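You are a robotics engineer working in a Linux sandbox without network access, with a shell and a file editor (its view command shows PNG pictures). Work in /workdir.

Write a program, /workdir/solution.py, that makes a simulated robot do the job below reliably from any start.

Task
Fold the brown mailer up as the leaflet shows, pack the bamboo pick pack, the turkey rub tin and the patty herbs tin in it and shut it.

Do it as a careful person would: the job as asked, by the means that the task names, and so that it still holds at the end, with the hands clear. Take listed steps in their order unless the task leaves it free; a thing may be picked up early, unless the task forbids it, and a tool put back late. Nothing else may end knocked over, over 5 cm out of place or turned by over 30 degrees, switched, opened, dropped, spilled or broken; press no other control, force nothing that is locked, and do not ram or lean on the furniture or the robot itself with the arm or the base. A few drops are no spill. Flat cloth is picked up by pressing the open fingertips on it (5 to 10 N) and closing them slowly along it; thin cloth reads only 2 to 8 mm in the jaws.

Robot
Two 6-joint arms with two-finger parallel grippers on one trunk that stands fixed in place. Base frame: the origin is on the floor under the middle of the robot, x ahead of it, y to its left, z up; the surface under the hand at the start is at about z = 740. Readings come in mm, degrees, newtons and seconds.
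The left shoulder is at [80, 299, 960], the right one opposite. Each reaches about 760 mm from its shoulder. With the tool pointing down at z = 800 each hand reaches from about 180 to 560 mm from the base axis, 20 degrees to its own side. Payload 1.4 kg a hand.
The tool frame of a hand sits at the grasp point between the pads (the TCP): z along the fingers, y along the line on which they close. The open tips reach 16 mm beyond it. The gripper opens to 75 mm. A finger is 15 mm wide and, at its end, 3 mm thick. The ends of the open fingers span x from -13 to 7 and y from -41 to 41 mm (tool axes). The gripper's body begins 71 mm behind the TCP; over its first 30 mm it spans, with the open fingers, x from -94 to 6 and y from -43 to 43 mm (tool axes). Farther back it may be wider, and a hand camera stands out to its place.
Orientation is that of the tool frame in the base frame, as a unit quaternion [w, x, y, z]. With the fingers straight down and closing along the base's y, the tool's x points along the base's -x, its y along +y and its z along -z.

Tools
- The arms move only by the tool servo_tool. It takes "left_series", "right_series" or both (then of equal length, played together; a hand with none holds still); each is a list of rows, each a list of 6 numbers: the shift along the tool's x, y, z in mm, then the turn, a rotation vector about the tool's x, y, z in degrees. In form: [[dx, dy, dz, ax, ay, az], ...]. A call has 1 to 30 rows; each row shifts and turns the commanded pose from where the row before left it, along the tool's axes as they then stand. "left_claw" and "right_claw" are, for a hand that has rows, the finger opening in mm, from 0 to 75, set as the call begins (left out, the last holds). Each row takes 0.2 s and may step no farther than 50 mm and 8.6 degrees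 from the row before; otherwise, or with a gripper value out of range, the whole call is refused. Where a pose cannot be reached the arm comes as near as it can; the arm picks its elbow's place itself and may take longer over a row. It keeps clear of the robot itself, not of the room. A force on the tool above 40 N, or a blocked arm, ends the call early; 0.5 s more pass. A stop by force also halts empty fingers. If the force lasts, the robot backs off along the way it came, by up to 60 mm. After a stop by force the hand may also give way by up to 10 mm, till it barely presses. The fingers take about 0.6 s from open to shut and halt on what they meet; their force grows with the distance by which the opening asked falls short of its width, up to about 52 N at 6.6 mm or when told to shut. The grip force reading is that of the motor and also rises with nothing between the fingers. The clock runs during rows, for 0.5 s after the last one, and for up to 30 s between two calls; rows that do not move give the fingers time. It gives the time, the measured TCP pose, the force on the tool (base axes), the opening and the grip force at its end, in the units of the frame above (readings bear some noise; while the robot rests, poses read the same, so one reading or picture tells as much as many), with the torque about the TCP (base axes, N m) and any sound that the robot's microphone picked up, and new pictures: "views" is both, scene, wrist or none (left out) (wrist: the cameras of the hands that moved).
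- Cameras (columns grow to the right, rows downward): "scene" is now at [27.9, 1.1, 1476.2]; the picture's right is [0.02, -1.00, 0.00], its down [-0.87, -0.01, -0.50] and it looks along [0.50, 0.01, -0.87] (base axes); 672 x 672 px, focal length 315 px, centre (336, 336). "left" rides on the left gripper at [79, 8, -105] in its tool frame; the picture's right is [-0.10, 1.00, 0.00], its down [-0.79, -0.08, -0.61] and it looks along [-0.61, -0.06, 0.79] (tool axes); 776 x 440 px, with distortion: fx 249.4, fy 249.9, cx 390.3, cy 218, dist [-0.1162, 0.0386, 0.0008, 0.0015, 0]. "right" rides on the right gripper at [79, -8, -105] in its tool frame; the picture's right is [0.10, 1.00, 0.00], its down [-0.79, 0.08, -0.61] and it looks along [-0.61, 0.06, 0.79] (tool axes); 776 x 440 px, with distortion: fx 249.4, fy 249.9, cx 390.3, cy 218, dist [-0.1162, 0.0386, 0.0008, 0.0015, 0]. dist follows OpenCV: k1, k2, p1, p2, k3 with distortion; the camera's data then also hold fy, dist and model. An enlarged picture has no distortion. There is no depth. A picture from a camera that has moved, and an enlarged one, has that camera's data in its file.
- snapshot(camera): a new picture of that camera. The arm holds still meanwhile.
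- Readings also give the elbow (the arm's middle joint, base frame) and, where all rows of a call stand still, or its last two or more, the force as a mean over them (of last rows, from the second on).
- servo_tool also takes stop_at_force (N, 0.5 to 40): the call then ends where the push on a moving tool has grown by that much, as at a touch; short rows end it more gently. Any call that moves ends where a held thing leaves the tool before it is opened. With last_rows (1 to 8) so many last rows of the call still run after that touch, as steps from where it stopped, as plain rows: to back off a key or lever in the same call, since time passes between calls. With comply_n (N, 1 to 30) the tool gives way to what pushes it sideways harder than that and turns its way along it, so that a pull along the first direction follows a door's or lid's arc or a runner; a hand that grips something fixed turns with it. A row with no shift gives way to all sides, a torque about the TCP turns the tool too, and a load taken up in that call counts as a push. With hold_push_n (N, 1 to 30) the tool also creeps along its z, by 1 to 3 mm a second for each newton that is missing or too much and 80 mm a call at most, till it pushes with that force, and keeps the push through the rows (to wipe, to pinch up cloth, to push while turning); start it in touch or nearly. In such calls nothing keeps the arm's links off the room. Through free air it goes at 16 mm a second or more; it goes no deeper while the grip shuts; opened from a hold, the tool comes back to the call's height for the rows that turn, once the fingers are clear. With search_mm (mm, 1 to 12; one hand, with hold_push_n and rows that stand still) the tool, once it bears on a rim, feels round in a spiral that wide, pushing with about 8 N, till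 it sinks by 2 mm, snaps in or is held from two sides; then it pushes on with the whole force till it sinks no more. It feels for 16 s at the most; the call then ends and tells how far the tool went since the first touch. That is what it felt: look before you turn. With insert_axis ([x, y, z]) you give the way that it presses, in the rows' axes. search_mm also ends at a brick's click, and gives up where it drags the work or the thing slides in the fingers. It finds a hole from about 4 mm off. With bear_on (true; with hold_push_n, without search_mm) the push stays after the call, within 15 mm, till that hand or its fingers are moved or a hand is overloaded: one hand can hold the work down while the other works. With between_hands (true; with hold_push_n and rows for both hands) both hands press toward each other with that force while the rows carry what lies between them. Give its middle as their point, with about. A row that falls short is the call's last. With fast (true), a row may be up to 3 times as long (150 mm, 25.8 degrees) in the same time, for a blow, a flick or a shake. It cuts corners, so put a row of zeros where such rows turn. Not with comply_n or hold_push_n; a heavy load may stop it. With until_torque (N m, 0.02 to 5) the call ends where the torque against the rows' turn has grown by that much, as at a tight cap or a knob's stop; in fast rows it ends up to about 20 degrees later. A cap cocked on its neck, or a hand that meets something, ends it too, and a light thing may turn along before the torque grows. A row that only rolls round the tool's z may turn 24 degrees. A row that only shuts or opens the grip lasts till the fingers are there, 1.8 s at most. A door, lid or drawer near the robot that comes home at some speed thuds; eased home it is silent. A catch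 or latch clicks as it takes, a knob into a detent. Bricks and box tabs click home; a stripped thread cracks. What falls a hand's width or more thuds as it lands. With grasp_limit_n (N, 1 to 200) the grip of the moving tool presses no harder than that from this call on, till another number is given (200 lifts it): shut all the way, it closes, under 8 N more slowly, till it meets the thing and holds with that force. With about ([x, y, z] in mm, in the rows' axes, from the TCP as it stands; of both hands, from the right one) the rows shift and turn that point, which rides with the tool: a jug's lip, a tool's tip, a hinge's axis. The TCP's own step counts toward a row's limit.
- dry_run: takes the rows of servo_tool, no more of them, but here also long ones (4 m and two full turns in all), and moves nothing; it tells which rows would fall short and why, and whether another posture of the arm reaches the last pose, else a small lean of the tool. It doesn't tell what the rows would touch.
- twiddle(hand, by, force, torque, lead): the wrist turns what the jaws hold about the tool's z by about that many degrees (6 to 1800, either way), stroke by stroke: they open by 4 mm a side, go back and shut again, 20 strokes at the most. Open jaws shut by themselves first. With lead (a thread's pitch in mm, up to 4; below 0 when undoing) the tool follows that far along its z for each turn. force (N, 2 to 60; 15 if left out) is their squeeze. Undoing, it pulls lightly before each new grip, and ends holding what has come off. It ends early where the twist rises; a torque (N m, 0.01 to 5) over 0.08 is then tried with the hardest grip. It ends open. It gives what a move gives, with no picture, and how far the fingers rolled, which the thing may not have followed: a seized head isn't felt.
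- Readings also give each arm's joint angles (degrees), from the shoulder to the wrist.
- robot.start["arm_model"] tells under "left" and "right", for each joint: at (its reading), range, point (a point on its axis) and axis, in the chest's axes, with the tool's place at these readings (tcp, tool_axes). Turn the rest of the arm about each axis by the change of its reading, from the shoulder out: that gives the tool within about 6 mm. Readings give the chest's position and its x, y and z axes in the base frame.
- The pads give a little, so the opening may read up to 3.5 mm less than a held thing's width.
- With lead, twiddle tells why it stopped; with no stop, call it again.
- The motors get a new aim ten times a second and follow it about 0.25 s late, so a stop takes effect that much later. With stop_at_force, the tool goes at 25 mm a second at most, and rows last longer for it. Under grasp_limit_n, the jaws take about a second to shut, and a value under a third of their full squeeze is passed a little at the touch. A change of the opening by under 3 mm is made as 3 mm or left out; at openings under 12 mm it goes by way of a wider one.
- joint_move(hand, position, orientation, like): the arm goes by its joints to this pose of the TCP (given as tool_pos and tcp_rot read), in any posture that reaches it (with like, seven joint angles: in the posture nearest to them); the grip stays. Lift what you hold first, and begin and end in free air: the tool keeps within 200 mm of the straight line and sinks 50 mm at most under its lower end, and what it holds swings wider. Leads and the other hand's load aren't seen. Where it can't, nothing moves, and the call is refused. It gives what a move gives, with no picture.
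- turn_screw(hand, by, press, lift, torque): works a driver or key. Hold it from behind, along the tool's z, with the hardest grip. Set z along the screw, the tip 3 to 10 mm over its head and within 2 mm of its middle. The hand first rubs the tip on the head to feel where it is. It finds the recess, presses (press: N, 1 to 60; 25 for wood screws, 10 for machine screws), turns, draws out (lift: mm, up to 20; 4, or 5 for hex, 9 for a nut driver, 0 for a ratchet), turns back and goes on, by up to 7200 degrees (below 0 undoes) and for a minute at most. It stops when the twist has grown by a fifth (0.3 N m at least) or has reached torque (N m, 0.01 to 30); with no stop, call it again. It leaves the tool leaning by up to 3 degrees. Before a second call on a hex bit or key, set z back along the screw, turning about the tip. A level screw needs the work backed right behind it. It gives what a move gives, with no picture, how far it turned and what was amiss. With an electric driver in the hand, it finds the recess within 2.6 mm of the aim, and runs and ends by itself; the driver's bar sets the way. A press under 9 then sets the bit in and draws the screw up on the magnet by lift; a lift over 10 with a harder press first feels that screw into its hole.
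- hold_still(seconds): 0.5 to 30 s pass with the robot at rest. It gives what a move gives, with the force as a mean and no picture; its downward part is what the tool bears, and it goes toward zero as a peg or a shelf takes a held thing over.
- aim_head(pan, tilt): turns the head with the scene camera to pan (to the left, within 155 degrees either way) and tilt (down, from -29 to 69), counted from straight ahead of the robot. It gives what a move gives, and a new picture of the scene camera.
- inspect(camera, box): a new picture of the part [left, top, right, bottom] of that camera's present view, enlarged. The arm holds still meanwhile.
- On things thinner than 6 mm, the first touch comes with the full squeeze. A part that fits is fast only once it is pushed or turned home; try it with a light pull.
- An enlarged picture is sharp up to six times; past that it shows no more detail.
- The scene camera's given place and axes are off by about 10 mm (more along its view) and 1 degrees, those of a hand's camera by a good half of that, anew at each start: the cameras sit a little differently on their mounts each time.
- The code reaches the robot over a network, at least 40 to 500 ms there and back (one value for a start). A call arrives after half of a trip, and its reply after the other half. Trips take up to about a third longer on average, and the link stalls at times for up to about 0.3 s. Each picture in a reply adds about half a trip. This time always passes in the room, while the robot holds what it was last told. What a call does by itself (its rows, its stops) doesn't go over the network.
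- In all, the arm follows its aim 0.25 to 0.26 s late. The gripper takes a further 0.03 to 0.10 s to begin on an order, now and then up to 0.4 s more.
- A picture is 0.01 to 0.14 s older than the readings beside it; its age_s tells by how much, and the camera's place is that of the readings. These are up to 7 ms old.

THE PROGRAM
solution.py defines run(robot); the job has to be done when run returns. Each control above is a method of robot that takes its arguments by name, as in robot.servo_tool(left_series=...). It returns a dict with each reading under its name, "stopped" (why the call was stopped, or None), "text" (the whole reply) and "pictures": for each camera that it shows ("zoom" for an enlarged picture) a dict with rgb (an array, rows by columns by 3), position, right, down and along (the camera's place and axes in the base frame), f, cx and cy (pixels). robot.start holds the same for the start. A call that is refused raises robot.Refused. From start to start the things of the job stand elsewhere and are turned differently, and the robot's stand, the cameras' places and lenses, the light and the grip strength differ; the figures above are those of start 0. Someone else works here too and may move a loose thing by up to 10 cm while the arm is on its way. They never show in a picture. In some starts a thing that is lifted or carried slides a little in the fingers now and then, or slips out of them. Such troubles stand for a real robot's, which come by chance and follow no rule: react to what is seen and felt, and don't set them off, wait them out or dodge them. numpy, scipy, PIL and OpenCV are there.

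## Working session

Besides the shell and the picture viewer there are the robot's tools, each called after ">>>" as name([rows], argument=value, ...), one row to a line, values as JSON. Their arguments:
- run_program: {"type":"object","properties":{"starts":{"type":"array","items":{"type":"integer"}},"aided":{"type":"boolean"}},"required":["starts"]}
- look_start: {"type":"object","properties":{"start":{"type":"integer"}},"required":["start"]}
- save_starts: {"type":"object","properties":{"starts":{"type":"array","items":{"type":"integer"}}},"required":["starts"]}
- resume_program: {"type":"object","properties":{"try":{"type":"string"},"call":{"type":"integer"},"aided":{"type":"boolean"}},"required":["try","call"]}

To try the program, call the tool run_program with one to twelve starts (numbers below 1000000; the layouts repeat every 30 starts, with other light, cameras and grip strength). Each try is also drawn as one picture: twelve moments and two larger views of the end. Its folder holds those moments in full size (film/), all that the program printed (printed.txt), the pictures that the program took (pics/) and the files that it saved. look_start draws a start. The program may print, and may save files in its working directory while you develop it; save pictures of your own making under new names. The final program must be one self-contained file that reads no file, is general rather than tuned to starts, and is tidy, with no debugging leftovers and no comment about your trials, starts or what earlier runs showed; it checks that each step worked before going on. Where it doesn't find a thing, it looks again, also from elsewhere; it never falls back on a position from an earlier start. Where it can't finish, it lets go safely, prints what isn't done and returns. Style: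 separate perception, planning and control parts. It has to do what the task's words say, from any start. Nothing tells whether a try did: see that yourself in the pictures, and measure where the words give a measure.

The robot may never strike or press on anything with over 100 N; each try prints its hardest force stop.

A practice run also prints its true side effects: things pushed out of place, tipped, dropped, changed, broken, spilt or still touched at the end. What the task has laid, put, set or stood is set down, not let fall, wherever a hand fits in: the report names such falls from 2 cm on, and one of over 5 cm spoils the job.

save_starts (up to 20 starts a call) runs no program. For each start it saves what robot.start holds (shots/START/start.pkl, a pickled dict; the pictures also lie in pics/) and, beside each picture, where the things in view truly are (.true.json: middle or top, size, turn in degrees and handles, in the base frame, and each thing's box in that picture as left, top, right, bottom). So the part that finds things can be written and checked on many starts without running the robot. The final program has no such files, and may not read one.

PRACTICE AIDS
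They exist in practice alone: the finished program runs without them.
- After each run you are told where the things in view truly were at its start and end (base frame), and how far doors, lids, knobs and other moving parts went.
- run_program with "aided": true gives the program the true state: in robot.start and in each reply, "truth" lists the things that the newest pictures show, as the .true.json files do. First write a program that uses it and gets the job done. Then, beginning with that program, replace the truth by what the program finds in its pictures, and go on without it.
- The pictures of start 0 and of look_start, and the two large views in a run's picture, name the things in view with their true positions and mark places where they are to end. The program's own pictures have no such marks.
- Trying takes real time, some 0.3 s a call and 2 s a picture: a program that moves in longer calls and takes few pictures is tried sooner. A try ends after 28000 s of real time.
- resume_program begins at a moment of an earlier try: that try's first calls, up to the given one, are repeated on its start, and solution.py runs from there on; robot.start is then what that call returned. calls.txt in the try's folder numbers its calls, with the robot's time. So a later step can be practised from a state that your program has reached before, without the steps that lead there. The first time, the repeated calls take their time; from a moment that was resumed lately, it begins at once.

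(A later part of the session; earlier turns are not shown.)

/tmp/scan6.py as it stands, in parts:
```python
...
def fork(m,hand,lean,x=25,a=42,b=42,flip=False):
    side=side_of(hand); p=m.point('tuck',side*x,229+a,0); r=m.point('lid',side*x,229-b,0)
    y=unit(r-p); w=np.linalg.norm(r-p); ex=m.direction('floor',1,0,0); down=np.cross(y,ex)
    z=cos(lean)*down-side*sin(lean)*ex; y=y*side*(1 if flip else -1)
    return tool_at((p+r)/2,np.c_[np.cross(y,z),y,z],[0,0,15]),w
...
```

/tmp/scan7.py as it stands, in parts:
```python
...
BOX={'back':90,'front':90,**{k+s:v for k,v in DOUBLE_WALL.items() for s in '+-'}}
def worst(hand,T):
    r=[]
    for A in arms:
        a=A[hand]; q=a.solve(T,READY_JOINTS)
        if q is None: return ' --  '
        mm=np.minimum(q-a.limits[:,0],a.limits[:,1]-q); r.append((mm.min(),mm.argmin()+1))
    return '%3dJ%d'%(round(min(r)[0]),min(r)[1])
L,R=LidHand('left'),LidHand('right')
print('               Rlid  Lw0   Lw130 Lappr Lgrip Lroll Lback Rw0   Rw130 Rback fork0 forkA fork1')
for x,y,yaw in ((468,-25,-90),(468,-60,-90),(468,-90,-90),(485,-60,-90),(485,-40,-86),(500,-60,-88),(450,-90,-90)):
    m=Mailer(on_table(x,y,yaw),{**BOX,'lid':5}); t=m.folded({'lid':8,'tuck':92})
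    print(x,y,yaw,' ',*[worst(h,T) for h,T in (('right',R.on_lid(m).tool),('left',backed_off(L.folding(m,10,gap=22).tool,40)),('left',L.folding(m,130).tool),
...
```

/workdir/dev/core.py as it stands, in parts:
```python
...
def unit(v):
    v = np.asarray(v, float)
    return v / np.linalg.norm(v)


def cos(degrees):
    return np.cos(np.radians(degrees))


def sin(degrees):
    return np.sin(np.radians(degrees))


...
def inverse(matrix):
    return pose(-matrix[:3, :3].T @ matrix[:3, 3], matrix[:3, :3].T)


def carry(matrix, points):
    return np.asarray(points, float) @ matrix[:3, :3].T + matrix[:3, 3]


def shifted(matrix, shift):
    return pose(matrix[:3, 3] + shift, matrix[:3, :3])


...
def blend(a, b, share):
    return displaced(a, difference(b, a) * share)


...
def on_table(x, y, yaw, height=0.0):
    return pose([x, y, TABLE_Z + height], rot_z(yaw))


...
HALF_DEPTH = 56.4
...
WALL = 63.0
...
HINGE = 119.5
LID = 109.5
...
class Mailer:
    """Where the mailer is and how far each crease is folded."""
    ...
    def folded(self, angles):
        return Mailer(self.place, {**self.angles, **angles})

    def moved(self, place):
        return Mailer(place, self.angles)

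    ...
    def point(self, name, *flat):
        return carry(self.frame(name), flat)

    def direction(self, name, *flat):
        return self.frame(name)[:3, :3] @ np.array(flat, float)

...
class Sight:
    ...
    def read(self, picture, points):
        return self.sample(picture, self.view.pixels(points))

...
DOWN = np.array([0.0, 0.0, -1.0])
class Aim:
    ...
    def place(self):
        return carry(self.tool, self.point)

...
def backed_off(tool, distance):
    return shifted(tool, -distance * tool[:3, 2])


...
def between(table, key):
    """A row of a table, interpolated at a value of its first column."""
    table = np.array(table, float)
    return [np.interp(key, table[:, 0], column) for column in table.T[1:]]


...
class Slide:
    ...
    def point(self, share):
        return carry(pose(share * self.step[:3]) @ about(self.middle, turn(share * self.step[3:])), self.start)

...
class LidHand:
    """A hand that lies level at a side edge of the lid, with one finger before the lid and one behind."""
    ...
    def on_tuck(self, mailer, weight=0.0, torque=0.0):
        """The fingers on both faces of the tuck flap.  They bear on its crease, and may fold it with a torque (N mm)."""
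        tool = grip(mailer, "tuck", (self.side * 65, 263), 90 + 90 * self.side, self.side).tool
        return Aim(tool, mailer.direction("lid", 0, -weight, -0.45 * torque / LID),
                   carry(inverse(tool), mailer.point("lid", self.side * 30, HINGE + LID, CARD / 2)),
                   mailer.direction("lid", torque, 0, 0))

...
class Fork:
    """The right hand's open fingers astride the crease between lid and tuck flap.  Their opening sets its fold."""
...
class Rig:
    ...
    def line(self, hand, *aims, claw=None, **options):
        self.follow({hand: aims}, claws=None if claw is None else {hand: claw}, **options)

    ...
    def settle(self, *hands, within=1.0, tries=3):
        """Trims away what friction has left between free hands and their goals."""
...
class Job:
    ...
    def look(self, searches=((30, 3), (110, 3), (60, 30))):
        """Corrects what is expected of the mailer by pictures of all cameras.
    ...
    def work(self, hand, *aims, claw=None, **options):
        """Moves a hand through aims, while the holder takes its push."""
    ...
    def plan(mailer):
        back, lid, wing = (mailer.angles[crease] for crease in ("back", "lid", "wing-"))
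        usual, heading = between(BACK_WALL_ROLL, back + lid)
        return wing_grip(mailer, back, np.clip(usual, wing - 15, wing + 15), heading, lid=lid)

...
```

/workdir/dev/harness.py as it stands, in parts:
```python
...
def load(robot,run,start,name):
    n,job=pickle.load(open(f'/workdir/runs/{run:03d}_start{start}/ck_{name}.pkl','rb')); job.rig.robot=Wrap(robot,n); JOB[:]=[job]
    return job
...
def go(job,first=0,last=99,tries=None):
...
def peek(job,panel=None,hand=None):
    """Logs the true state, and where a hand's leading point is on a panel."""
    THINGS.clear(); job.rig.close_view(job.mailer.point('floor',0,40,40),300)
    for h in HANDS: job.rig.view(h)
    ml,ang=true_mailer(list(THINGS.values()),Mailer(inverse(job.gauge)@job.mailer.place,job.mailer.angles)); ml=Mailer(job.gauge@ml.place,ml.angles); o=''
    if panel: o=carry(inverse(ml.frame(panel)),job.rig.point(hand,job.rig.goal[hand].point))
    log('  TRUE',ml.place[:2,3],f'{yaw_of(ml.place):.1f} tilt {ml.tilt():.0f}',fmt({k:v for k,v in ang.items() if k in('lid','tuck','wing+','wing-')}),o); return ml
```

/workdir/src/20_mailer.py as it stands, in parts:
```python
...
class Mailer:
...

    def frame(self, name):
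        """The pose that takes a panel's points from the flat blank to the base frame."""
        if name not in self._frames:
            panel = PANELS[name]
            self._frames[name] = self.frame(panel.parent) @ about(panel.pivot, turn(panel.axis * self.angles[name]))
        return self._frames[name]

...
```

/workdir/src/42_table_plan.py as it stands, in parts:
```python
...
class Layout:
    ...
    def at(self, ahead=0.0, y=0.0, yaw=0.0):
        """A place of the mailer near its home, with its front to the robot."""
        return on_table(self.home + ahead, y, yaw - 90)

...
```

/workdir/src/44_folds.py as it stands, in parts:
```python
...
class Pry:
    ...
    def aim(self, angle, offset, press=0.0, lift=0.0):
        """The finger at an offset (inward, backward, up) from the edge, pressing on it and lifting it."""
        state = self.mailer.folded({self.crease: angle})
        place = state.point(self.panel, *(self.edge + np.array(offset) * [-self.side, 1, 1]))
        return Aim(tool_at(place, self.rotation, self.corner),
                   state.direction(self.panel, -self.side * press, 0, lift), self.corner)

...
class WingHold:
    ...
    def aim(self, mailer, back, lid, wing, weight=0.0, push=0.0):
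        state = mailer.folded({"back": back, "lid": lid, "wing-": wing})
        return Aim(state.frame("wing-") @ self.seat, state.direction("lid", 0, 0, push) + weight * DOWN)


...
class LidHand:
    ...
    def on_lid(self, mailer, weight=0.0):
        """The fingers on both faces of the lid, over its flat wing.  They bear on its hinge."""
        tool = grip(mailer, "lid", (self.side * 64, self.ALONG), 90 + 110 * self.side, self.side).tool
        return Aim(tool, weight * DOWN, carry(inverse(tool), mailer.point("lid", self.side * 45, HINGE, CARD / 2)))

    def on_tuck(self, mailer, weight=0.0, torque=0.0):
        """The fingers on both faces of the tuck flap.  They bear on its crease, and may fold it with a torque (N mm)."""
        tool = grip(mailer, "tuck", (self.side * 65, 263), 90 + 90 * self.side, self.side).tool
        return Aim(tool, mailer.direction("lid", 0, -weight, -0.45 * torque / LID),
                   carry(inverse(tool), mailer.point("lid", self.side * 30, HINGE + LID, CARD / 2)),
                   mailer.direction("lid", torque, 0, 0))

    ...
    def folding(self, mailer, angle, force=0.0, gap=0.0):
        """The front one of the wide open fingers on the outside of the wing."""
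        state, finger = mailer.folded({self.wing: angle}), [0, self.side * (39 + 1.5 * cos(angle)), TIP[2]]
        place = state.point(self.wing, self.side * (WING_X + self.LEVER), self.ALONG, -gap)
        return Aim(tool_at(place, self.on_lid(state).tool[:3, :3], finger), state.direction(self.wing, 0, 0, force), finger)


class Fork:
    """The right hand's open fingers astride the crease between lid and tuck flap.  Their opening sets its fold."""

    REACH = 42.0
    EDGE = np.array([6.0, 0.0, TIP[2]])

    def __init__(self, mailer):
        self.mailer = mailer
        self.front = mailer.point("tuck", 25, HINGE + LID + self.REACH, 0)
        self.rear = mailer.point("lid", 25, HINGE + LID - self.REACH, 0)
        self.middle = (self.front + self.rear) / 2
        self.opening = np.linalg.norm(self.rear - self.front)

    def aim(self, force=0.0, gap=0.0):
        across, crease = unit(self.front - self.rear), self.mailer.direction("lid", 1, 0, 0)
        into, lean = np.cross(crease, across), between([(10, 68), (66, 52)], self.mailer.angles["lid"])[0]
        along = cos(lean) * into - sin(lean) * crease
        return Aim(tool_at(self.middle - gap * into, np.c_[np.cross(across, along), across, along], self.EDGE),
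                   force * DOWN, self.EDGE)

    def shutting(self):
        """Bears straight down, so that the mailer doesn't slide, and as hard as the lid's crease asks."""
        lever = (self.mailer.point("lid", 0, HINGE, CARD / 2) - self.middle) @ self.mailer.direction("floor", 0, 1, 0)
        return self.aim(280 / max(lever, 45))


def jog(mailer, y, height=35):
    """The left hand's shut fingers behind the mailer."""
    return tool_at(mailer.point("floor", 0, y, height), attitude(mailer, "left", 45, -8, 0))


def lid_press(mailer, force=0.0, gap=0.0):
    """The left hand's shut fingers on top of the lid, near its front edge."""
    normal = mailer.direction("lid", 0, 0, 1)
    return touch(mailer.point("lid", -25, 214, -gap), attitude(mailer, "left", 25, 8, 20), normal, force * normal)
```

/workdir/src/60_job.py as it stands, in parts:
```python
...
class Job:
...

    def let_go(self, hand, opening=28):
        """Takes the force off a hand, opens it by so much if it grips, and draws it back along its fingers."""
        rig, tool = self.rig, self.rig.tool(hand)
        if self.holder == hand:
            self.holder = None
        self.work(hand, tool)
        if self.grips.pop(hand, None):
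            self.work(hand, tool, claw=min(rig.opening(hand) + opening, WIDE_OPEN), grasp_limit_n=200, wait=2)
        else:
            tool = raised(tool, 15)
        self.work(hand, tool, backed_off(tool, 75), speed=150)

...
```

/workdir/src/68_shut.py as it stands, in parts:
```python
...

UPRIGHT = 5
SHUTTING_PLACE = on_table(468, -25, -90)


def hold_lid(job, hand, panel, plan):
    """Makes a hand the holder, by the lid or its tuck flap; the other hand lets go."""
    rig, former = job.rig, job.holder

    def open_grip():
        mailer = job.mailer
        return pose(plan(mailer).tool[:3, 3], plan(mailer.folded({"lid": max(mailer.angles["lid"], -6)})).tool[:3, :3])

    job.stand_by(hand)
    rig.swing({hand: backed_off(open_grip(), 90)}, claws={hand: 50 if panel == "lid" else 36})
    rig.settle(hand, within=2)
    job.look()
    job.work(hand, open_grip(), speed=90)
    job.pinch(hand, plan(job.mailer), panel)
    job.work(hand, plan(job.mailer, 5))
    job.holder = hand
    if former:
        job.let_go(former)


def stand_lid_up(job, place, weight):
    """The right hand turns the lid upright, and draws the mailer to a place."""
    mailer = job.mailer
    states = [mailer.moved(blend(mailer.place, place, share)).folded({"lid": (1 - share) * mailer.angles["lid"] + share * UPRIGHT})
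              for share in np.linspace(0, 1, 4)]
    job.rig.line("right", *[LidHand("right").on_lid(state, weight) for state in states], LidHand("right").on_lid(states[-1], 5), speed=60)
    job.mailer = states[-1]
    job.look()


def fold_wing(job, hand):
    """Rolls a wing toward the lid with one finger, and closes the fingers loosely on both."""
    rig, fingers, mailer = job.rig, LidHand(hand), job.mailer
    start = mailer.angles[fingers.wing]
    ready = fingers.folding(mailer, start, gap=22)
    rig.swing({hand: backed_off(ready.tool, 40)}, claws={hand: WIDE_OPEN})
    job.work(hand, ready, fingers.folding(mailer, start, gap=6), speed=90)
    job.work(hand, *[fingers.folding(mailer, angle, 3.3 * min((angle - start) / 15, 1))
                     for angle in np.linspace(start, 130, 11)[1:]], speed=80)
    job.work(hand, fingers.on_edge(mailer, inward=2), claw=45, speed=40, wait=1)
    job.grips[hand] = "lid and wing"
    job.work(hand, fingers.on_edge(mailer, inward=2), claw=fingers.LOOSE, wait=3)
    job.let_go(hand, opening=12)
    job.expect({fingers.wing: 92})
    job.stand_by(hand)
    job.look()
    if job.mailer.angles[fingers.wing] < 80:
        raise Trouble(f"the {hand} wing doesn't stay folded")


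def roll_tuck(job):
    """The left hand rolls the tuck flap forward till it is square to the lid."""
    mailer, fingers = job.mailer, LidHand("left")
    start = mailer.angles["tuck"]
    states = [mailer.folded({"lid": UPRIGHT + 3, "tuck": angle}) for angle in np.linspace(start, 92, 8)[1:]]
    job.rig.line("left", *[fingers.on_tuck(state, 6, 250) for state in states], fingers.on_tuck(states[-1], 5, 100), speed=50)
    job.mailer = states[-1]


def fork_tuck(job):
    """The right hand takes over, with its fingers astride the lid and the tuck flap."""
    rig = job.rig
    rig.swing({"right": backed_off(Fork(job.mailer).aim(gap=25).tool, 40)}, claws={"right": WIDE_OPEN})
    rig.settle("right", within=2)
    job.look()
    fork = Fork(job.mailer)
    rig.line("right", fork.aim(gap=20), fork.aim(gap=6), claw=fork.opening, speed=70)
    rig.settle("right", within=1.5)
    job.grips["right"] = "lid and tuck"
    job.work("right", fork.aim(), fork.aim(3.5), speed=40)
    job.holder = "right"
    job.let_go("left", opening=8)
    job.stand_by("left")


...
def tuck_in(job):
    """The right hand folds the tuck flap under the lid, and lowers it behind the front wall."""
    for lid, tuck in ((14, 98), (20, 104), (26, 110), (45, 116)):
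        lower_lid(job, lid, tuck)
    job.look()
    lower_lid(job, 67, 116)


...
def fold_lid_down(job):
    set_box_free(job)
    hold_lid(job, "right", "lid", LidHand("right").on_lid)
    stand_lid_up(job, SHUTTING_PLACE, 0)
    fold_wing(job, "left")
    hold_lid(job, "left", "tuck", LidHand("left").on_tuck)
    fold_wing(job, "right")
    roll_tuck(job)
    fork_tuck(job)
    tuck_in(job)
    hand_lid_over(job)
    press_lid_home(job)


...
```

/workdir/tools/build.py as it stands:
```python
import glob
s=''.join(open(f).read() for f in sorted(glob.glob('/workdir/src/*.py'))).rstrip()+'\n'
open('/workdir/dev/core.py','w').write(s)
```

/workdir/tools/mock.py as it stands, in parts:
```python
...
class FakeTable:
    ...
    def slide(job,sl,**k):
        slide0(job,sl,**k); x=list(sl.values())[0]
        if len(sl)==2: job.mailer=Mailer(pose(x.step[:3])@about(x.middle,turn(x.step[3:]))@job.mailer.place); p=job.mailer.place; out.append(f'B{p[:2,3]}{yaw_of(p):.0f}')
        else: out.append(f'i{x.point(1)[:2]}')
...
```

```bash
cd /workdir && python3 - <<'E'
p='src/44_folds.py'; s=open(p).read()
s=s.replace('(self.side * 65, 263), 90 + 90 * self.side, self.side).tool','(self.side * 66, 260), 90 + 108 * self.side, -self.side).tool')
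s=s.replace('between([(10, 68), (66, 52)]','between([(0, 66), (66, 52)]')
s=s.replace('''    def aim(self, force=0.0, gap=0.0):
        across,''','''    def aim(self, force=0.0, gap=0.0, forward=0.0):
        across,''')
s=s.replace('''                   force * DOWN, self.EDGE)''','''                   self.mailer.direction("floor", 0, -forward, -force), self.EDGE)''')
a=s.index('    def shutting(self):'); b=s.index('def jog(')
s=s[:a]+'''    def shutting(self):
        """Turns the lid.  The push goes as steeply down as it can, so that the mailer doesn't slide."""
        _, back, up = carry(inverse(self.mailer.place), self.middle) - [0, HALF_DEPTH, WALL]
        torque = between([(-10, 130), (15, 280)], self.mailer.angles["lid"])[0]
        force = torque / max(-back, torque / 6)
        return self.aim(force, forward=(torque + force * back) / up)


'''+s[b:]
open(p,'w').write(s)
p='src/68_shut.py'; s=open(p).read()
s=s.replace('UPRIGHT = 5','UPRIGHT = -4').replace('on_table(468, -25, -90)','on_table(420, 0, -96)').replace('"lid": UPRIGHT + 3,','"lid": UPRIGHT,')
s=s.replace('((14, 98), (20, 104), (26, 110), (45, 116))','((6, 92), (13, 98), (20, 104), (27, 110), (45, 116))')
open(p,'w').write(s)
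s=open('/tmp/scan7.py').read()
a=s.index('for x,y,yaw in'); b=s.index('\n',a)
s=s[:a]+'for x,y,yaw in ((420,0,-96),(410,0,-96),(430,0,-96),(420,20,-96),(420,0,-99),(420,-20,-99),(420,0,-93)):'+s[b:]
s=s.replace("'lid':5}","'lid':-4}").replace("{'lid':8,'tuck':92}","{'tuck':92}")
open('/tmp/scan7.py','w').write(s)
E
python3 tools/build.py; python3 /tmp/scan7.py; CHECK=1 CL=5 python3 tools/mock.py 13 1 12 2>&1 | grep -E "hold_lid|stand_lid|fold_wing|roll_tuck|fork|lower_lid|hand_lid|press_lid|calls|Error|error" | sed 's/shut:[0-9]*>fold_lid_down:[0-9]*>//' | cut -c1-200
```

```text
               Rlid  Lw0   Lw130 Lappr Lgrip Lroll Lback Rw0   Rw130 Rback fork0 forkA fork1
420 0 -96    21J5  --    15J5   0J4  13J5  10J4   9J4  16J5  21J5  17J5  12J5  --    29J3
410 0 -96    21J5  --    15J5   3J4  13J5   8J4   7J4  16J5  21J5  17J5  12J5  -4J4  27J3
430 0 -96    21J5  --    15J5 -43J4  13J5  11J4  10J5  16J5  21J5  17J5  12J5  --    31J3
420 20 -96    23J5  --    15J5  -8J4  13J5  10J4   7J5  17J5  23J5  18J5  12J5   0J4  32J3
420 0 -99    23J5  --    15J5 -43J4  13J5  12J4   7J5  17J5  23J5  18J5  13J5   9J4  29J3
420 -20 -99    21J5  --    15J5 -40J4 -42J3  12J4  10J5  16J5  21J5  17J5  12J5  -2J4  26J3
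420 0 -93    20J5  -8J4  16J5  12J4  13J5   7J4   6J4  16J5  20J5  16J5  12J5  --    30J3
231 hold_lid:2455 r:wing+=5rail
232 hold_lid:2456>pinch:1933 r:wing+=-2f-
233 hold_lid:2457 r:wing+=-0f+
234 stand_lid_up:2468 r:wing+=-0f+
13 474 s 239 calls i[ 455. -416.] i[510. 432.] B[380.   0.]-90 cal14 Trying to shut the lid: the left hand can't reach [568. 167. 868.]
```

```bash
cd /workdir && python3 - <<'E'
p='src/68_shut.py'; s=open(p).read()
a=s.index('UPRIGHT = -4'); b=s.index('def hold_lid')
s=s[:a]+s[b:]
a=s.index('def stand_lid_up'); b=s.index('def fold_wing')
s=s[:a]+'''def carry_lid(job, plan, angle, place, weight):
    """The holder turns the lid to an angle, and draws the mailer to a place."""
    mailer = job.mailer
    states = [mailer.moved(blend(mailer.place, place, share)).folded({"lid": (1 - share) * mailer.angles["lid"] + share * angle})
              for share in np.linspace(0, 1, 4)]
    job.rig.line(job.holder, *[plan(state, weight) for state in states], plan(states[-1], 5), speed=60)
    job.mailer = states[-1]
    job.look()


'''+s[b:]
s=s.replace('    stand_lid_up(job, SHUTTING_PLACE, 0)\n','    carry_lid(job, LidHand("right").on_lid, 5, job.mailer.place, 5)\n')
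s=s.replace('    roll_tuck(job)\n','    carry_lid(job, LidHand("left").on_tuck, -3, on_table(422, 5, -97), 0)\n    roll_tuck(job)\n')
s=s.replace('{"lid": UPRIGHT, "tuck": angle}','{"lid": -3, "tuck": angle}')
s=s.replace('backed_off(Fork(job.mailer).aim(gap=25).tool, 40)','shifted(Fork(job.mailer).aim(gap=10).tool, job.mailer.direction("floor", 85, 0, 0))')
s=s.replace('''    rig.line("right", fork.aim(gap=20), fork.aim(gap=6), claw=fork.opening, speed=70)
    rig.settle("right", within=1.5)
''','''    rig.line("right", fork.aim(gap=10), fork.aim(gap=6), speed=70)
    rig.settle("right", within=1.5)
''').replace('job.work("right", fork.aim(), fork.aim(3.5), speed=40)','job.work("right", fork.aim(), fork.aim(3.5), claw=fork.opening, speed=40)')
open(p,'w').write(s)
s=open('/tmp/scan7.py').read()
a=s.index("print('               Rlid")
s=s[:a]+'''for x,y,yaw in ((422,5,-97),(415,5,-97),(430,5,-97),(422,20,-97),(422,5,-100),(422,-10,-97),(422,5,-94)):
  for lid in (-8,-3,3):
    m=Mailer(on_table(x,y,yaw),{**BOX,'lid':lid}); t=m.folded({'tuck':92}); t2=m.folded({'tuck':89-lid})
    print(x,y,yaw,lid,*[worst(h,T) for h,T in (('left',L.on_tuck(m).tool),('left',L.on_tuck(t2).tool),('left',backed_off(L.on_tuck(t2).tool,75)),('right',Fork(t2).aim().tool),('right',Fork(t2).aim(gap=10).tool),('right',shifted(Fork(t2).aim(gap=10).tool,m.direction('floor',85,0,0))))])
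'''
open('/tmp/scan9.py','w').write(s)
E
python3 tools/build.py; python3 /tmp/scan9.py; CHECK=1 CL=5 python3 tools/mock.py 13 1 12 2>&1 | grep -E "hold_lid|carry_lid|fold_wing|roll_tuck|fork|lower_lid|hand_lid|press_lid|calls|Error|error" | sed 's/shut:[0-9]*>fold_lid_down:[0-9]*>//' | cut -c1-200 | tail -32
```

```text
422 5 -97 -8 -37J3  11J4   3J5  12J5  12J5 -12J4
422 5 -97 -3  13J5   9J4   3J5  13J5  13J5  -3J4
422 5 -97 3  13J5   7J4   3J5  14J5  14J5   4J4
415 5 -97 -8 -40J3   9J4   3J5  12J5  12J5  -9J4
415 5 -97 -3  13J5   8J4   3J5  13J5  13J5  -1J4
415 5 -97 3  13J5   6J4   3J5  14J5  14J5   6J4
430 5 -97 -8 -33J3  12J4   3J5  12J5  12J5 -16J4
430 5 -97 -3  13J5  11J4   3J5  13J5  13J5  -6J4
430 5 -97 3  13J5   9J4   3J5  14J5  14J5   2J4
422 20 -97 -8 -37J4  11J4   1J5  12J5  12J5  -5J4
422 20 -97 -3  13J5   9J4   1J5  13J5  13J5   3J4
422 20 -97 3  13J5   7J4   0J5  15J5  15J5  10J4
422 5 -100 -8 -31J4  11J5   1J5  12J5  12J5   3J4
422 5 -100 -3 -35J3  11J5   0J5  13J5  13J5  10J4
422 5 -100 3  13J5   9J4   0J5  15J5  15J5  14J5
422 -10 -97 -8 -40J3  11J4   5J5  12J5  12J5 -18J4
422 -10 -97 -3  13J5   9J4   5J5  12J5  12J5 -10J4
422 -10 -97 3  13J5   7J4   5J5  14J5  14J5  -2J4
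422 5 -94 -8  13J5   8J4   6J5  11J5   8J4  --  
422 5 -94 -3  13J5   7J4   4J4  12J5  12J5 -19J4
422 5 -94 3  13J5   5J4   3J4  14J5  14J5  -9J4
231 hold_lid:2451 r:wing+=5rail
232 hold_lid:2452>pinch:1933 r:wing+=-2f-
233 hold_lid:2453 r:wing+=-0f+
234 carry_lid:2464 r:wing+=-0f+
236 fold_wing:2475 r:wing+=-0f- l:wing-=3f-
237 fold_wing:2476 l:wing-=0f- r:wing+=-0f-
238 fold_wing:2478 r:wing+=-0f-
239 fold_wing:2480 l:lid=0f+ l:wing-=0f+ r:wing+=-0f-
240 fold_wing:2481>let_go:1874 l:lid=0f+ l:wing-=0f+ r:wing+=-0f-
241 fold_wing:2481>let_go:1876 r:wing+=-0f-
242 fold_wing:2481>let_go:1879 r:wing+=-0f-
246 hold_lid:2451 r:wing+=-0f-
247 hold_lid:2452>pinch:1933 r:wing+=-0f-
248 hold_lid:2453 r:wing+=-0f-
249 hold_lid:2456>let_go:1874 r:wing+=-0f-
250 hold_lid:2456>let_go:1876 r:wing+=5rail
251 hold_lid:2456>let_go:1879 r:wing+=5rail
253 fold_wing:2475 r:wing+=0f+
254 fold_wing:2476 r:wing+=-2f+
255 fold_wing:2478 r:wing+=5rail
256 fold_wing:2480 r:lid=0f- r:wing+=0f-
257 fold_wing:2481>let_go:1874 r:lid=0f- r:wing+=0f-
258 fold_wing:2481>let_go:1876 r:wing+=5rail
259 fold_wing:2481>let_go:1879 r:wing+=5rail
262 roll_tuck:2494 l:wing-=4f+
263 fork_tuck:2501  JOINT=-18[[4.0, 72.0, 31.0, 106.0, 17.0, -67.0]]
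13 531 s 269 calls i[ 455. -416.] i[510. 432.] B[380.   0.]-90 cal14 Trying to shut the lid: the right hand can't reach [ 478. -125.  908.]
```

```bash
cd /workdir && python3 - <<'E'
p='src/44_folds.py'; s=open(p).read()
s=s.replace('''        self.front = mailer.point("tuck", 25, HINGE + LID + self.REACH, 0)
        self.rear = mailer.point("lid", 25, HINGE + LID - self.REACH, 0)''','''        self.front = mailer.point("tuck", 28 + self.SKEW, HINGE + LID + self.REACH, 0)
        self.rear = mailer.point("lid", 28 - self.SKEW, HINGE + LID - self.REACH, 0)''')
s=s.replace('''    REACH = 42.0
    EDGE''','''    REACH = 42.0
    SKEW = -5.0
    EDGE''')
s=s.replace('''        into, lean = np.cross(crease, across), between''','''        into, lean = unit(np.cross(crease, across)), between''')
s=s.replace('along = cos(lean) * into - sin(lean) * crease','along = cos(lean) * into - sin(lean) * np.cross(across, into)')
open(p,'w').write(s)
s=open('/tmp/scan7.py').read()
a=s.index("print('               Rlid")
s=s[:a]+'''for x,y,yaw in ((425,0,-97),(425,0,-94),(440,0,-94),(440,-15,-96)):
 for lid in (-6,2):
  for Fork.SKEW in (-4,-7):
    m=Mailer(on_table(x,y,yaw),{**BOX,'lid':lid}); t2=m.folded({'tuck':89-lid})
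    print(x,y,yaw,lid,Fork.SKEW,*[worst(h,T) for h,T in (('left',L.on_tuck(m).tool),('left',L.on_tuck(t2).tool),('left',backed_off(L.on_tuck(t2).tool,40)),('right',Fork(t2).aim().tool),('right',Fork(t2).aim(gap=10).tool),('right',shifted(Fork(t2).aim(gap=10).tool,m.direction('floor',85,0,0))),('right',Fork(m.folded({'lid':45,'tuck':116})).aim().tool),('right',Fork(m.folded({'lid':67,'tuck':116})).aim().tool))])
'''
open('/tmp/scan9.py','w').write(s)
E
python3 tools/build.py; python3 /tmp/scan9.py
```

```text
425 0 -97 -6 -4 -40J3  11J4   9J5  19J5  18J5  13J4  39J3  26J3
425 0 -97 -6 -7 -40J3  11J4   9J5  24J5  24J5  22J5  36J3  20J4
425 0 -97 2 -4  13J5   8J4   7J4  20J5  20J5  18J5  39J3  26J3
425 0 -97 2 -7  13J5   8J4   7J4  25J5  25J5  22J5  36J3  20J4
425 0 -94 -6 -4  13J5   8J4   7J4  18J5  18J5   1J4  41J3  26J3
425 0 -94 -6 -7  13J5   8J4   7J4  23J5  23J5  15J4  37J3  20J4
425 0 -94 2 -4  13J5   6J4   4J4  19J5  19J5   9J4  41J3  26J3
425 0 -94 2 -7  13J5   6J4   4J4  24J5  24J5  22J4  37J3  20J4
440 0 -94 -6 -4 -44J3  11J4   9J4  18J5  18J5  -5J4  44J3  29J3
440 0 -94 -6 -7 -44J3  11J4   9J4  23J5  23J5  11J4  40J3  22J4
440 0 -94 2 -4  13J5   8J4   7J4  19J5  19J5   5J4  44J3  29J3
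440 0 -94 2 -7  13J5   8J4   7J4  24J5  23J5  18J4  40J3  22J4
440 -15 -96 -6 -4 -39J3  13J4  11J4  18J5  18J5  -1J4  42J3  27J3
440 -15 -96 -6 -7 -39J3  13J4  11J4  23J5  23J5  13J4  38J3  21J4
440 -15 -96 2 -4  13J5  10J4   8J4  19J5  19J5   7J4  42J3  27J3
440 -15 -96 2 -7  13J5  10J4   8J4  24J5  24J5  20J4  38J3  21J4
```

```bash
cd /workdir && sed -i 's/SKEW = -5.0/SKEW = 6.0/; s/28 + self.SKEW, HINGE + LID + self.REACH/28 - self.SKEW, HINGE + LID + self.REACH/; s/28 - self.SKEW, HINGE + LID - self.REACH/28 + self.SKEW, HINGE + LID - self.REACH/' src/44_folds.py && python3 - <<'E'
s=open('/tmp/scan7.py').read()
a=s.index("print('               Rlid")
s=s[:a]+'''print('Lw0 Lw0b Lgrip back60 back90 side60')
for x,y,yaw in ((420,0,-90),(435,0,-90),(445,0,-93),(445,0,-87),(435,-20,-90)):
 for lid in (0,5,10):
    m=Mailer(on_table(x,y,yaw),{**BOX,'lid':lid,'tuck':-3}); g=L.on_tuck(m).tool
    print(x,y,yaw,lid,*[worst(h,T) for h,T in (('left',L.folding(m,0,gap=22).tool),('left',backed_off(L.folding(m,0,gap=22).tool,40)),('left',g),('left',backed_off(g,60)),('left',backed_off(g,90)),('left',shifted(g,m.direction('floor',-70,0,0))))])
'''
open('/tmp/scan9.py','w').write(s)
E
python3 tools/build.py; python3 /tmp/scan9.py; grep -n "home" src/42_table_plan.py | head
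```

```text
Lw0 Lw0b Lgrip back60 back90 side60
420 0 -90 0  15J5  15J4   5J6  13J5  11J4  14J5
420 0 -90 5  16J5  15J5   5J6  13J5  14J5  13J5
420 0 -90 10  16J5  15J5   5J6  13J5  13J5  13J5
435 0 -90 0  15J5  11J4   6J6  13J5   9J4  14J5
435 0 -90 5  16J5  15J5   6J6  13J5  14J5  13J5
435 0 -90 10  16J5  15J5   6J6  13J5  13J5  13J5
445 0 -93 0  10J4  --    13J5   9J4 -41J4   7J4
445 0 -93 5  15J5   3J4  14J5  13J5   3J4  14J5
445 0 -93 10  15J5  13J6  14J5  13J5  11J4  13J5
445 0 -87 0  16J5  15J5  -2J6  13J5  14J5  13J5
445 0 -87 5  16J5  15J5  -2J6  13J5  13J5  13J5
445 0 -87 10  17J5  15J5  -1J6  13J5  13J5  13J5
435 -20 -90 0  16J5  15J5  -2J6  13J5  13J5  13J5
435 -20 -90 5  16J5  15J5  -2J6  13J5  13J5  13J5
435 -20 -90 10  17J5  15J5  -1J6  13J5  13J5  13J5
52:        self.home = np.clip(table.front + 70, 420, 435)
53:        flat_places = [on_table(x, 0, -90) for x in np.arange(self.home, 325, -5)]
57:        """A place of the mailer near its home, with its front to the robot."""
58:        return on_table(self.home + ahead, y, yaw - 90)
```

```bash
cd /workdir && python3 - <<'E'
p='src/44_folds.py'; s=open(p).read()
s=s.replace('90 + 108 * self.side, -self.side','90 + 109 * self.side, -self.side')
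open(p,'w').write(s)
p='src/68_shut.py'; s=open(p).read()
a=s.index('def carry_lid'); b=s.index('def fold_wing')
s=s[:a]+'''def stand_lid_up(job):
    """The right hand turns the lid upright, and draws the mailer to where the left one can reach the tuck flap."""
    states = job.mailer.way_to(job.layout.at(y=5, yaw=-2), {"lid": 8})
    job.rig.line("right", *[LidHand("right").on_lid(state, 1) for state in states], LidHand("right").on_lid(states[-1], 5), speed=60)
    job.mailer = states[-1]
    job.look()


'''+s[b:]
s=s.replace('    carry_lid(job, LidHand("right").on_lid, 5, job.mailer.place, 5)\n','    stand_lid_up(job)\n')
s=s.replace('    carry_lid(job, LidHand("left").on_tuck, -3, on_table(422, 5, -97), 0)\n','')
a=s.index('def roll_tuck'); b=s.index('def fork_tuck')
s=s[:a]+'''def roll_tuck(job):
    """The left hand rolls the tuck flap forward till it is square to the lid, and turns the mailer to suit its wrist."""
    states, fingers = job.mailer.way_to(job.layout.at(ahead=5, yaw=-7), {"lid": 0, "tuck": 90}, 7), LidHand("left")
    job.rig.line("left", *[fingers.on_tuck(state, 5, 250) for state in states], fingers.on_tuck(states[-1], 5, 100), speed=50)
    job.mailer = states[-1]


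'''+s[b:]
s=s.replace('job.let_go("left", opening=8)','job.let_go("left", opening=8, distance=45)')
s=s.replace('((6, 92), (13, 98), (20, 104), (27, 110), (45, 116))','((8, 92), (14, 98), (20, 104), (27, 110), (45, 116))')
s=s.replace('backed_off(open_grip(), 90)','backed_off(open_grip(), 90 if panel == "lid" else 55)')
open(p,'w').write(s)
p='src/60_job.py'; s=open(p).read()
s=s.replace('def let_go(self, hand, opening=28):','def let_go(self, hand, opening=28, distance=75):').replace('backed_off(tool, 75), speed=150','backed_off(tool, distance), speed=150')
open(p,'w').write(s)
p='src/20_mailer.py'; s=open(p).read()
s=s.replace('''    def frame(self, name):''','''    def way_to(self, place, angles, steps=3):
        """The states through which the mailer comes to another place and other folds."""
        return [Mailer(blend(self.place, place, share),
                       {crease: angle + share * (angles.get(crease, angle) - angle) for crease, angle in self.angles.items()})
                for share in np.arange(1, steps + 1) / steps]

    def frame(self, name):''')
open(p,'w').write(s)
E
sed -n 56,57p src/42_table_plan.py; python3 tools/build.py; CHECK=1 CL=5 python3 tools/mock.py 13 1 12 2>&1 | grep -E "hold_lid|stand_lid|fold_wing|roll_tuck|fork|lower_lid|hand_lid|press_lid|calls|Error|error" | sed 's/shut:[0-9]*>fold_lid_down:[0-9]*>//' | cut -c1-200 | grep -E "JOINT|GAP|roll_|fork|lower|hand_lid|press_lid|calls|rror"
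```

```text
    def at(self, ahead=0.0, y=0.0, yaw=0.0):
        """A place of the mailer near its home, with its front to the robot."""
261 roll_tuck:2497 l:wing-=4f+
264 fork_tuck:2511 r:lid=3f- l:wing-=4f+
265 fork_tuck:2513>let_go:1881 l:wing-=4f+ r:lid=3f-
266 fork_tuck:2513>let_go:1883 l:tuck=5f+ l:wing-=1f+ r:lid=3f-
267 fork_tuck:2513>let_go:1886 l:tuck=5f+ l:wing-=1f+ r:lid=3f-
269 tuck_in:2527>lower_lid:2520 r:lid=3f-
270 tuck_in:2527>lower_lid:2520 r:lid=3f-
271 tuck_in:2527>lower_lid:2520 r:lid=3f-
272 tuck_in:2527>lower_lid:2520 r:lid=2f-
273 tuck_in:2527>lower_lid:2520 r:lid=2f-
274 tuck_in:2529>lower_lid:2520 r:lid=2f-
276 hand_lid_over:2536 r:lid=3f- GAP=21
277 hand_lid_over:2539>let_go:1881 r:lid=3f- GAP=21
278 hand_lid_over:2539>let_go:1883 r:lid=5f- GAP=20
279 hand_lid_over:2539>let_go:1886 r:lid=5f- GAP=20
13 557 s 284 calls i[ 455. -416.] i[510. 432.] B[380.   0.]-90 cal14
```

```bash
cd /workdir && sed -i 's/mailer.point("lid", -25, 214/mailer.point("lid", -30, 214/' src/44_folds.py && python3 tools/build.py && cat > solution.py <<'E'
import sys; sys.path.insert(0,'/workdir/dev')
from harness import *
def after(name,*a):
    f=getattr(core,name)
    def g(job,*b,**k): r=f(job,*b,**k); peek(job,*a); return r
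    setattr(core,name,g)
@quiet
def run(robot):
    job=load(robot,67,43,12)
    after('lower_lid','tuck','right'); after('fork_tuck','tuck','right'); after('roll_tuck'); after('hand_lid_over'); after('press_lid_home'); after('fold_wing')
    go(job,12,tries=1)
E
```

```text
(no output)
```

>>> resume_program(try="067_start43", call=429, aided=true)

```text
start 43: the program ran to its end; ended at 733 s after 71 calls; force stops 0; side effects: kit flap is still touched; picture: runs/073_start43/film.png
truly, at the start (base frame, mm): brown mailer middle [385.0, 28.0, 741.0], turned -110.0 degrees; bamboo pick pack middle [477.0, -376.0, 749.0], turned -66.0 degrees; brown mailer inside top [389.0, 27.0, 743.0], turned -110.0 degrees; turkey rub tin middle [453.0, 363.0, 750.0], turned 59.0 degrees; patty herbs tin middle [554.0, 234.0, 750.0], turned 90.0 degrees; brown mailer left front ear middle [344.0, 170.0, 741.0], turned to -0.0 degrees (shut 90.0, open 0.0); brown mailer left wall top middle [440.0, 183.0, 741.0], turned to 0.0 degrees (shut 90.0, open 0.0); brown mailer left outer wall middle [429.0, 151.0, 741.0], turned to -0.0 degrees (shut 90.0, open 0.0); brown mailer left inner wall middle [452.0, 216.0, 741.0], turned to 0.0 degrees (shut 90.0, open 0.0); brown mailer right wall top middle [330.0, -127.0, 741.0], turned to 0.0 degrees (shut 90.0, open 0.0); brown mailer right inner wall middle [319.0, -160.0, 741.0], turned to 0.0 degrees (shut 90.0, open 0.0); brown mailer right outer wall middle [342.0, -94.0, 741.0], turned to -0.0 degrees (shut 90.0, open 0.0); brown mailer right front ear middle [263.0, -56.0, 741.0], turned to -0.0 degrees (shut 90.0, open 0.0); brown mailer front wall middle [302.0, 57.0, 741.0], turned to 0.0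 degrees (shut 90.0, open 0.0); brown mailer right back ear middle [427.0, -114.0, 741.0], turned to 0.0 degrees (shut 90.0, open 0.0); brown mailer left back ear middle [507.0, 112.0, 741.0], turned to 0.0 degrees (shut 90.0, open 0.0)
truly, at the end (base frame, mm): brown mailer middle [482.0, -1.0, 741.0], turned -96.0 degrees; bamboo pick pack middle [513.0, -6.0, 752.0], turned 84.0 degrees; brown mailer inside top [486.0, -1.0, 743.0], turned -96.0 degrees; turkey rub tin middle [459.0, -37.0, 753.0], turned 41.0 degrees; patty herbs tin middle [468.0, 35.0, 753.0], turned 92.0 degrees; brown mailer tuck flap middle [454.0, 2.0, 901.0], turned to 56.3 degrees (shut 90.0, open 0.0); brown mailer lid middle [509.0, -4.0, 852.0], turned to 28.7 degrees (shut 90.0, open 0.0); brown mailer left lid wing middle [499.0, 86.0, 841.0], turned to 87.9 degrees (shut 90.0, open 0.0); brown mailer right lid wing middle [479.0, -89.0, 841.0], turned to 86.6 degrees (shut 90.0, open 0.0); brown mailer left wall top middle [493.0, 94.0, 805.0], turned to 80.3 degrees (shut 90.0, open 0.0); brown mailer right wall top middle [471.0, -95.0, 805.0], turned to 80.8 degrees (shut 90.0, open 0.0); brown mailer left front ear middle [461.0, 97.0, 772.0], turned to 89.5 degrees (shut 90.0, open 0.0); brown mailer left inner wall middle [492.0, 90.0, 775.0], turned to 99.0 degrees (shut 90.0, open 0.0); brown mailer left outer wall middle [493.0, 97.0, 773.0], turned to 89.6 degrees (shut 90.0, open 0.0); brown mailer right inner wall middle [471.0, -91.0, 775.0], turned to 98.5 degrees (shut 90.0, open 0.0); brown mailer right outer wall middle [471.0, -99.0, 773.0], turned to 89.6 degrees (shut 90.0, open 0.0)
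truly, parts that move: brown mailer left front ear turns from 90 (shut) to 0 (open) degrees: -0 at the start, -0 to 89.5 on the way, 89.5 at the end; brown mailer left wall top turns from 90 (shut) to 0 (open) degrees: 0 at the start, 0 to 80.3 on the way, 80.3 at the end; brown mailer left outer wall turns from 90 (shut) to 0 (open) degrees: -0 at the start, -0 to 89.6 on the way, 89.6 at the end; brown mailer left inner wall turns from 90 (shut) to 0 (open) degrees: 0 at the start, 0 to 99 on the way, 99 at the end; brown mailer right wall top turns from 90 (shut) to 0 (open) degrees: 0 at the start, 0 to 80.8 on the way, 80.8 at the end; brown mailer right inner wall turns from 90 (shut) to 0 (open) degrees: 0 at the start, 0 to 98.5 on the way, 98.5 at the end; brown mailer right outer wall turns from 90 (shut) to 0 (open) degrees: -0 at the start, -0 to 89.6 on the way, 89.6 at the end; brown mailer right front ear turns from 90 (shut) to 0 (open) degrees: -0 at the start, -0 to 89.5 on the way, 89.5 at the end
EXC Refused('76.64541621946019 is not a number from 0 to 75')
```

```bash
cd /workdir && cut -c1-230 runs/073_start43/log.txt
```

```text
=== 12 shut the lid call 429
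430 set_box_free>park:1871  l<1,-0,-0|-0,-0,0|62.2> r<3,-1,2|-0,-0,-1|0.0> [433,-9,-90] BAM(3,35,12) TUR(38,-12,13) PAT(-34,-11,13) w-2 F90
433 LOOK fold_lid_down>set_box_free:2328 [427.6 -14.7] -90.9  F91 B89 L-12 | off 0 a0.92  t=645 real=6
434 hold_lid>stand_by:1874  r<2,-3,1|-0,0,-1|0.0> [433,-9,-90] BAM(3,35,12) TUR(38,-12,13) PAT(-34,-11,13) L-14 F90 B89
435 fold_lid_down>hold_lid:2455  r<1,-1,1|-1,0,-0|50.2> [433,-9,-90] BAM(3,35,12) TUR(38,-12,13) PAT(-34,-11,13) L-14 B89 F90 w-2
436 hold_lid>settle:1773  r<1,-0,1|-1,1,-1|50.2> 
439 LOOK fold_lid_down>hold_lid:2457 [427.5 -14.8] -90.8  F90 B88 L-11 | off 0 a0.86  t=652 real=15
440 fold_lid_down>hold_lid:2458  r<1,0,0|-1,0,-0|50.2> [433,-8,-90] BAM(2,35,12) TUR(37,-12,13) PAT(-35,-11,13) L-13 B89 F90 w-2
441 hold_lid>pinch:1940  r<-0,0,3|-1,-0,-1|2.1> [437,-7,-90] BAM(2,34,12) TUR(38,-14,13) PAT(-34,-14,13) L-12 B89 F90 w-2
442 fold_lid_down>hold_lid:2460  r<2,1,-0|-1,0,-5|2.1> [437,-7,-90] BAM(2,34,12) TUR(38,-14,13) PAT(-34,-13,13) L-12 B90 F90 w-2
443 fold_lid_down>stand_lid_up:2469  r<4,0,-0|-3,1,-6|2.1> [432,9,-92] BAM(2,34,12) TUR(39,-15,13) PAT(-33,-15,13) L4 B91 F90 w-2
446 LOOK fold_lid_down>stand_lid_up:2471 [426.1   2.9] -92.3  F90 B90 L7 | off 7 a0.84  t=659 real=40
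447 g>fold_wing:2479  l<-1,1,-0|0,-0,0|75.0> [432,9,-92] BAM(2,34,12) TUR(39,-15,13) PAT(-33,-15,13) L4 w-2 B91 F90
448 g>fold_wing:2480  l<-1,0,-1|0,0,-0|75.0> r<4,0,-0|-2,1,-7|2.1> [432,9,-92] BAM(2,34,12) TUR(39,-15,13) PAT(-33,-15,13) w-2 L4 B91
449 g>fold_wing:2481  l<3,3,3|1,1,0|75.0> r<2,-2,1|-5,-1,-7|2.1> [432,10,-92] BAM(2,33,12) TUR(39,-16,13) PAT(-33,-15,13) w-145 L5 B91
450 g>fold_wing:2483  l<5,-3,-0|0,1,0|45.0> r<3,-1,1|-4,1,-7|2.1> [432,10,-92] BAM(2,33,12) TUR(39,-16,13) PAT(-33,-15,13) w-139 L5 B91
451 g>fold_wing:2485  l<6,-3,-0|0,1,0|15.3> r<3,-1,1|-4,1,-7|2.1> [432,10,-92] BAM(2,33,12) TUR(39,-16,13) PAT(-33,-15,13) w-159 L5 B91
452 fold_wing>let_go:1881  l<-1,-0,-1|0,0,0|15.3> r<4,-0,0|-2,1,-6|2.1> 
453 fold_wing>let_go:1883  l<-1,-0,-1|0,0,-0|27.3> r<4,-0,-0|-2,1,-6|2.1> [432,10,-92] BAM(2,33,12) TUR(39,-16,13) PAT(-33,-15,13) w-150 L5 B91
454 fold_wing>let_go:1886  l<-1,3,-2|-0,-0,0|27.1> r<4,-0,-0|-2,1,-6|2.1> [432,10,-92] BAM(2,33,12) TUR(39,-16,13) PAT(-33,-15,13) w-88 L5 B91
455 fold_wing>stand_by:1874  l<1,1,-0|-0,-0,0|27.1> [432,10,-92] BAM(2,33,12) TUR(39,-16,13) PAT(-33,-15,13) L5 B91 F90 w-88
458 LOOK g>fold_wing:2489 [425.5   4.1] -92.3  F91 B90 L6 w-88 | off 2 a0.79  t=679 real=115
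  TRUE [424.3   4.3] -92.5 tilt -0 L5 w-88 
462 hold_lid>stand_by:1874  l<1,1,-1|-0,-0,1|27.1> 
463 fold_lid_down>hold_lid:2455  l<-1,-0,-1|0,-0,0|36.1> [432,10,-92] BAM(2,33,12) TUR(39,-16,13) PAT(-33,-15,13) L5 w-88 B91 F90
466 LOOK fold_lid_down>hold_lid:2457 [425.5   4.2] -92.5  F91 B91 L6 w-88 | off 0 a0.81  t=687 real=148
467 fold_lid_down>hold_lid:2458  l<-1,0,-1|1,2,0|36.1> r<4,-0,-0|-2,1,-6|2.1> 
468 hold_lid>pinch:1940  l<-0,-1,-2|0,0,-0|1.9> r<4,-0,-0|-2,1,-6|2.1> [432,10,-92] BAM(2,33,12) TUR(39,-16,13) PAT(-33,-15,13) T-2 L5 w-88 B91 F90
469 fold_lid_down>hold_lid:2460  l<-1,-0,-5|-0,0,-5|1.9> r<2,-1,3|-3,-0,-1|2.1> 
470 hold_lid>let_go:1881  r<2,1,0|-2,0,-0|2.1> l<-1,-1,-5|1,1,-5|1.9> 
471 hold_lid>let_go:1883  r<1,2,1|-1,0,-0|30.1> l<-1,-1,-5|1,1,-5|1.9> 
472 hold_lid>let_go:1886  r<2,-1,-1|-2,1,-1|30.1> l<-1,-1,-5|1,1,-5|1.9> [432,10,-92] BAM(2,33,12) TUR(39,-16,13) PAT(-33,-15,13) T-2 w-88 L5
473 g>fold_wing:2479  r<5,-1,1|-2,1,-1|74.5> [432,10,-92] BAM(2,33,12) TUR(39,-16,13) PAT(-33,-15,13) w-88 L5
474 g>fold_wing:2480  r<2,-0,1|-1,1,-0|74.5> l<-1,-1,-5|1,1,-5|1.9> [432,10,-92] BAM(2,33,12) TUR(39,-16,13) PAT(-33,-15,13) w-88 L5 B91
475 g>fold_wing:2481  r<1,4,5|-4,2,-1|74.5> l<0,-3,-4|2,-2,-4|1.9> [430,10,-92] BAM(2,34,12) TUR(39,-16,13) PAT(-33,-15,13) w+139 T-2 L5 w-88 B91 F90
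476 g>fold_wing:2483  r<-3,-6,0|-1,1,-0|44.7> l<-0,0,-4|1,-1,-4|1.9> [431,9,-91] BAM(2,34,12) TUR(37,-16,13) PAT(-34,-15,13) w+131 L4 w-88 B91 F90
477 g>fold_wing:2485  r<-0,-4,0|-3,1,0|16.1> l<2,-1,-4|1,-1,-4|1.9> [428,8,-92] BAM(2,34,12) TUR(38,-16,13) PAT(-35,-14,13) w+155 L3 w-88 B91 F90
478 fold_wing>let_go:1881  r<3,1,-0|-1,0,-0|15.3> l<-1,-1,-5|-0,-0,-5|1.9> [428,8,-92] BAM(2,34,12) TUR(38,-16,13) PAT(-35,-14,13) w+156 L4 w-88 B91 F90
479 fold_wing>let_go:1883  r<3,-1,-2|-2,1,-0|27.4> l<-1,-1,-5|-0,-0,-5|1.9> [428,8,-92] BAM(2,34,12) TUR(38,-16,13) PAT(-35,-14,13) w+142 L4 w-88 B91 F90
480 fold_wing>let_go:1886  r<3,-2,-2|-2,1,-0|27.3> l<-0,-1,-5|-0,-0,-5|1.9> [428,8,-92] BAM(2,34,12) TUR(38,-16,13) PAT(-35,-14,13) w+87 w-88 L4
481 fold_wing>stand_by:1874  r<2,-1,1|-1,0,-1|27.3> [428,8,-92] BAM(2,34,12) TUR(38,-16,13) PAT(-35,-14,13) w-88 L3 B91 w+87
484 LOOK g>fold_wing:2489 [422.1   2.7] -92.5  F91 B90 L6 w+86 w-88 | off 4 a0.82  t=717 real=257
  TRUE [420.8   2.6] -93.0 tilt -0 w-88 L3 w+87 
488 g>roll_tuck:2497  l<-0,-4,-14|-0,0,-2|1.9> [482,0,-96] BAM(3,31,12) TUR(38,-19,13) PAT(-33,-18,13) w-88 T56 L29 F90 B91 w+87
  TRUE [474.1  -6.5] -97.3 tilt -0 w-88 T56 L29 w+87 
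492 g>fork_tuck:2504  r<4,-1,-0|-1,0,-0|75.0> [482,-1,-96] BAM(2,31,12) TUR(38,-19,13) PAT(-34,-18,13) w-88 w+87 T56 L29
493 fork_tuck>settle:1773  r<1,0,1|-2,0,-0|75.0> 
496 LOOK g>fork_tuck:2506 [475.6  -6.6] -97.1  F91 B92 L28 T56 w+87 w-88 | off 51 a0.87  t=727 real=298
497 g>fork_tuck:2508  r<-1,-2,-1|0,-0,-0|75.0> [482,-1,-96] BAM(2,31,12) TUR(38,-19,13) PAT(-34,-18,13) T56 L29 w-88 w+87
498 fork_tuck>settle:1773  r<-1,-1,1|-0,0,-0|75.0> 
499 fork_tuck>settle:1773  r<-0,1,1|-1,0,-0|75.0> 
500 g>fork_tuck:2511  r<-0,4,6|-3,1,-5|75.0> l<0,-4,-14|0,0,1|1.9> 
EXC ['solution.py:11', 'harness.py:134', 'core.py:2630', 'core.py:2583', 'core.py:2575', 'solution.py:5', 'core.py:2511', 'core.py:1935', 'core.py:1740', 'harness.py:61', 'core.py:1687', 'harness.py:14', 'robot_link.py:67', 'robot
```

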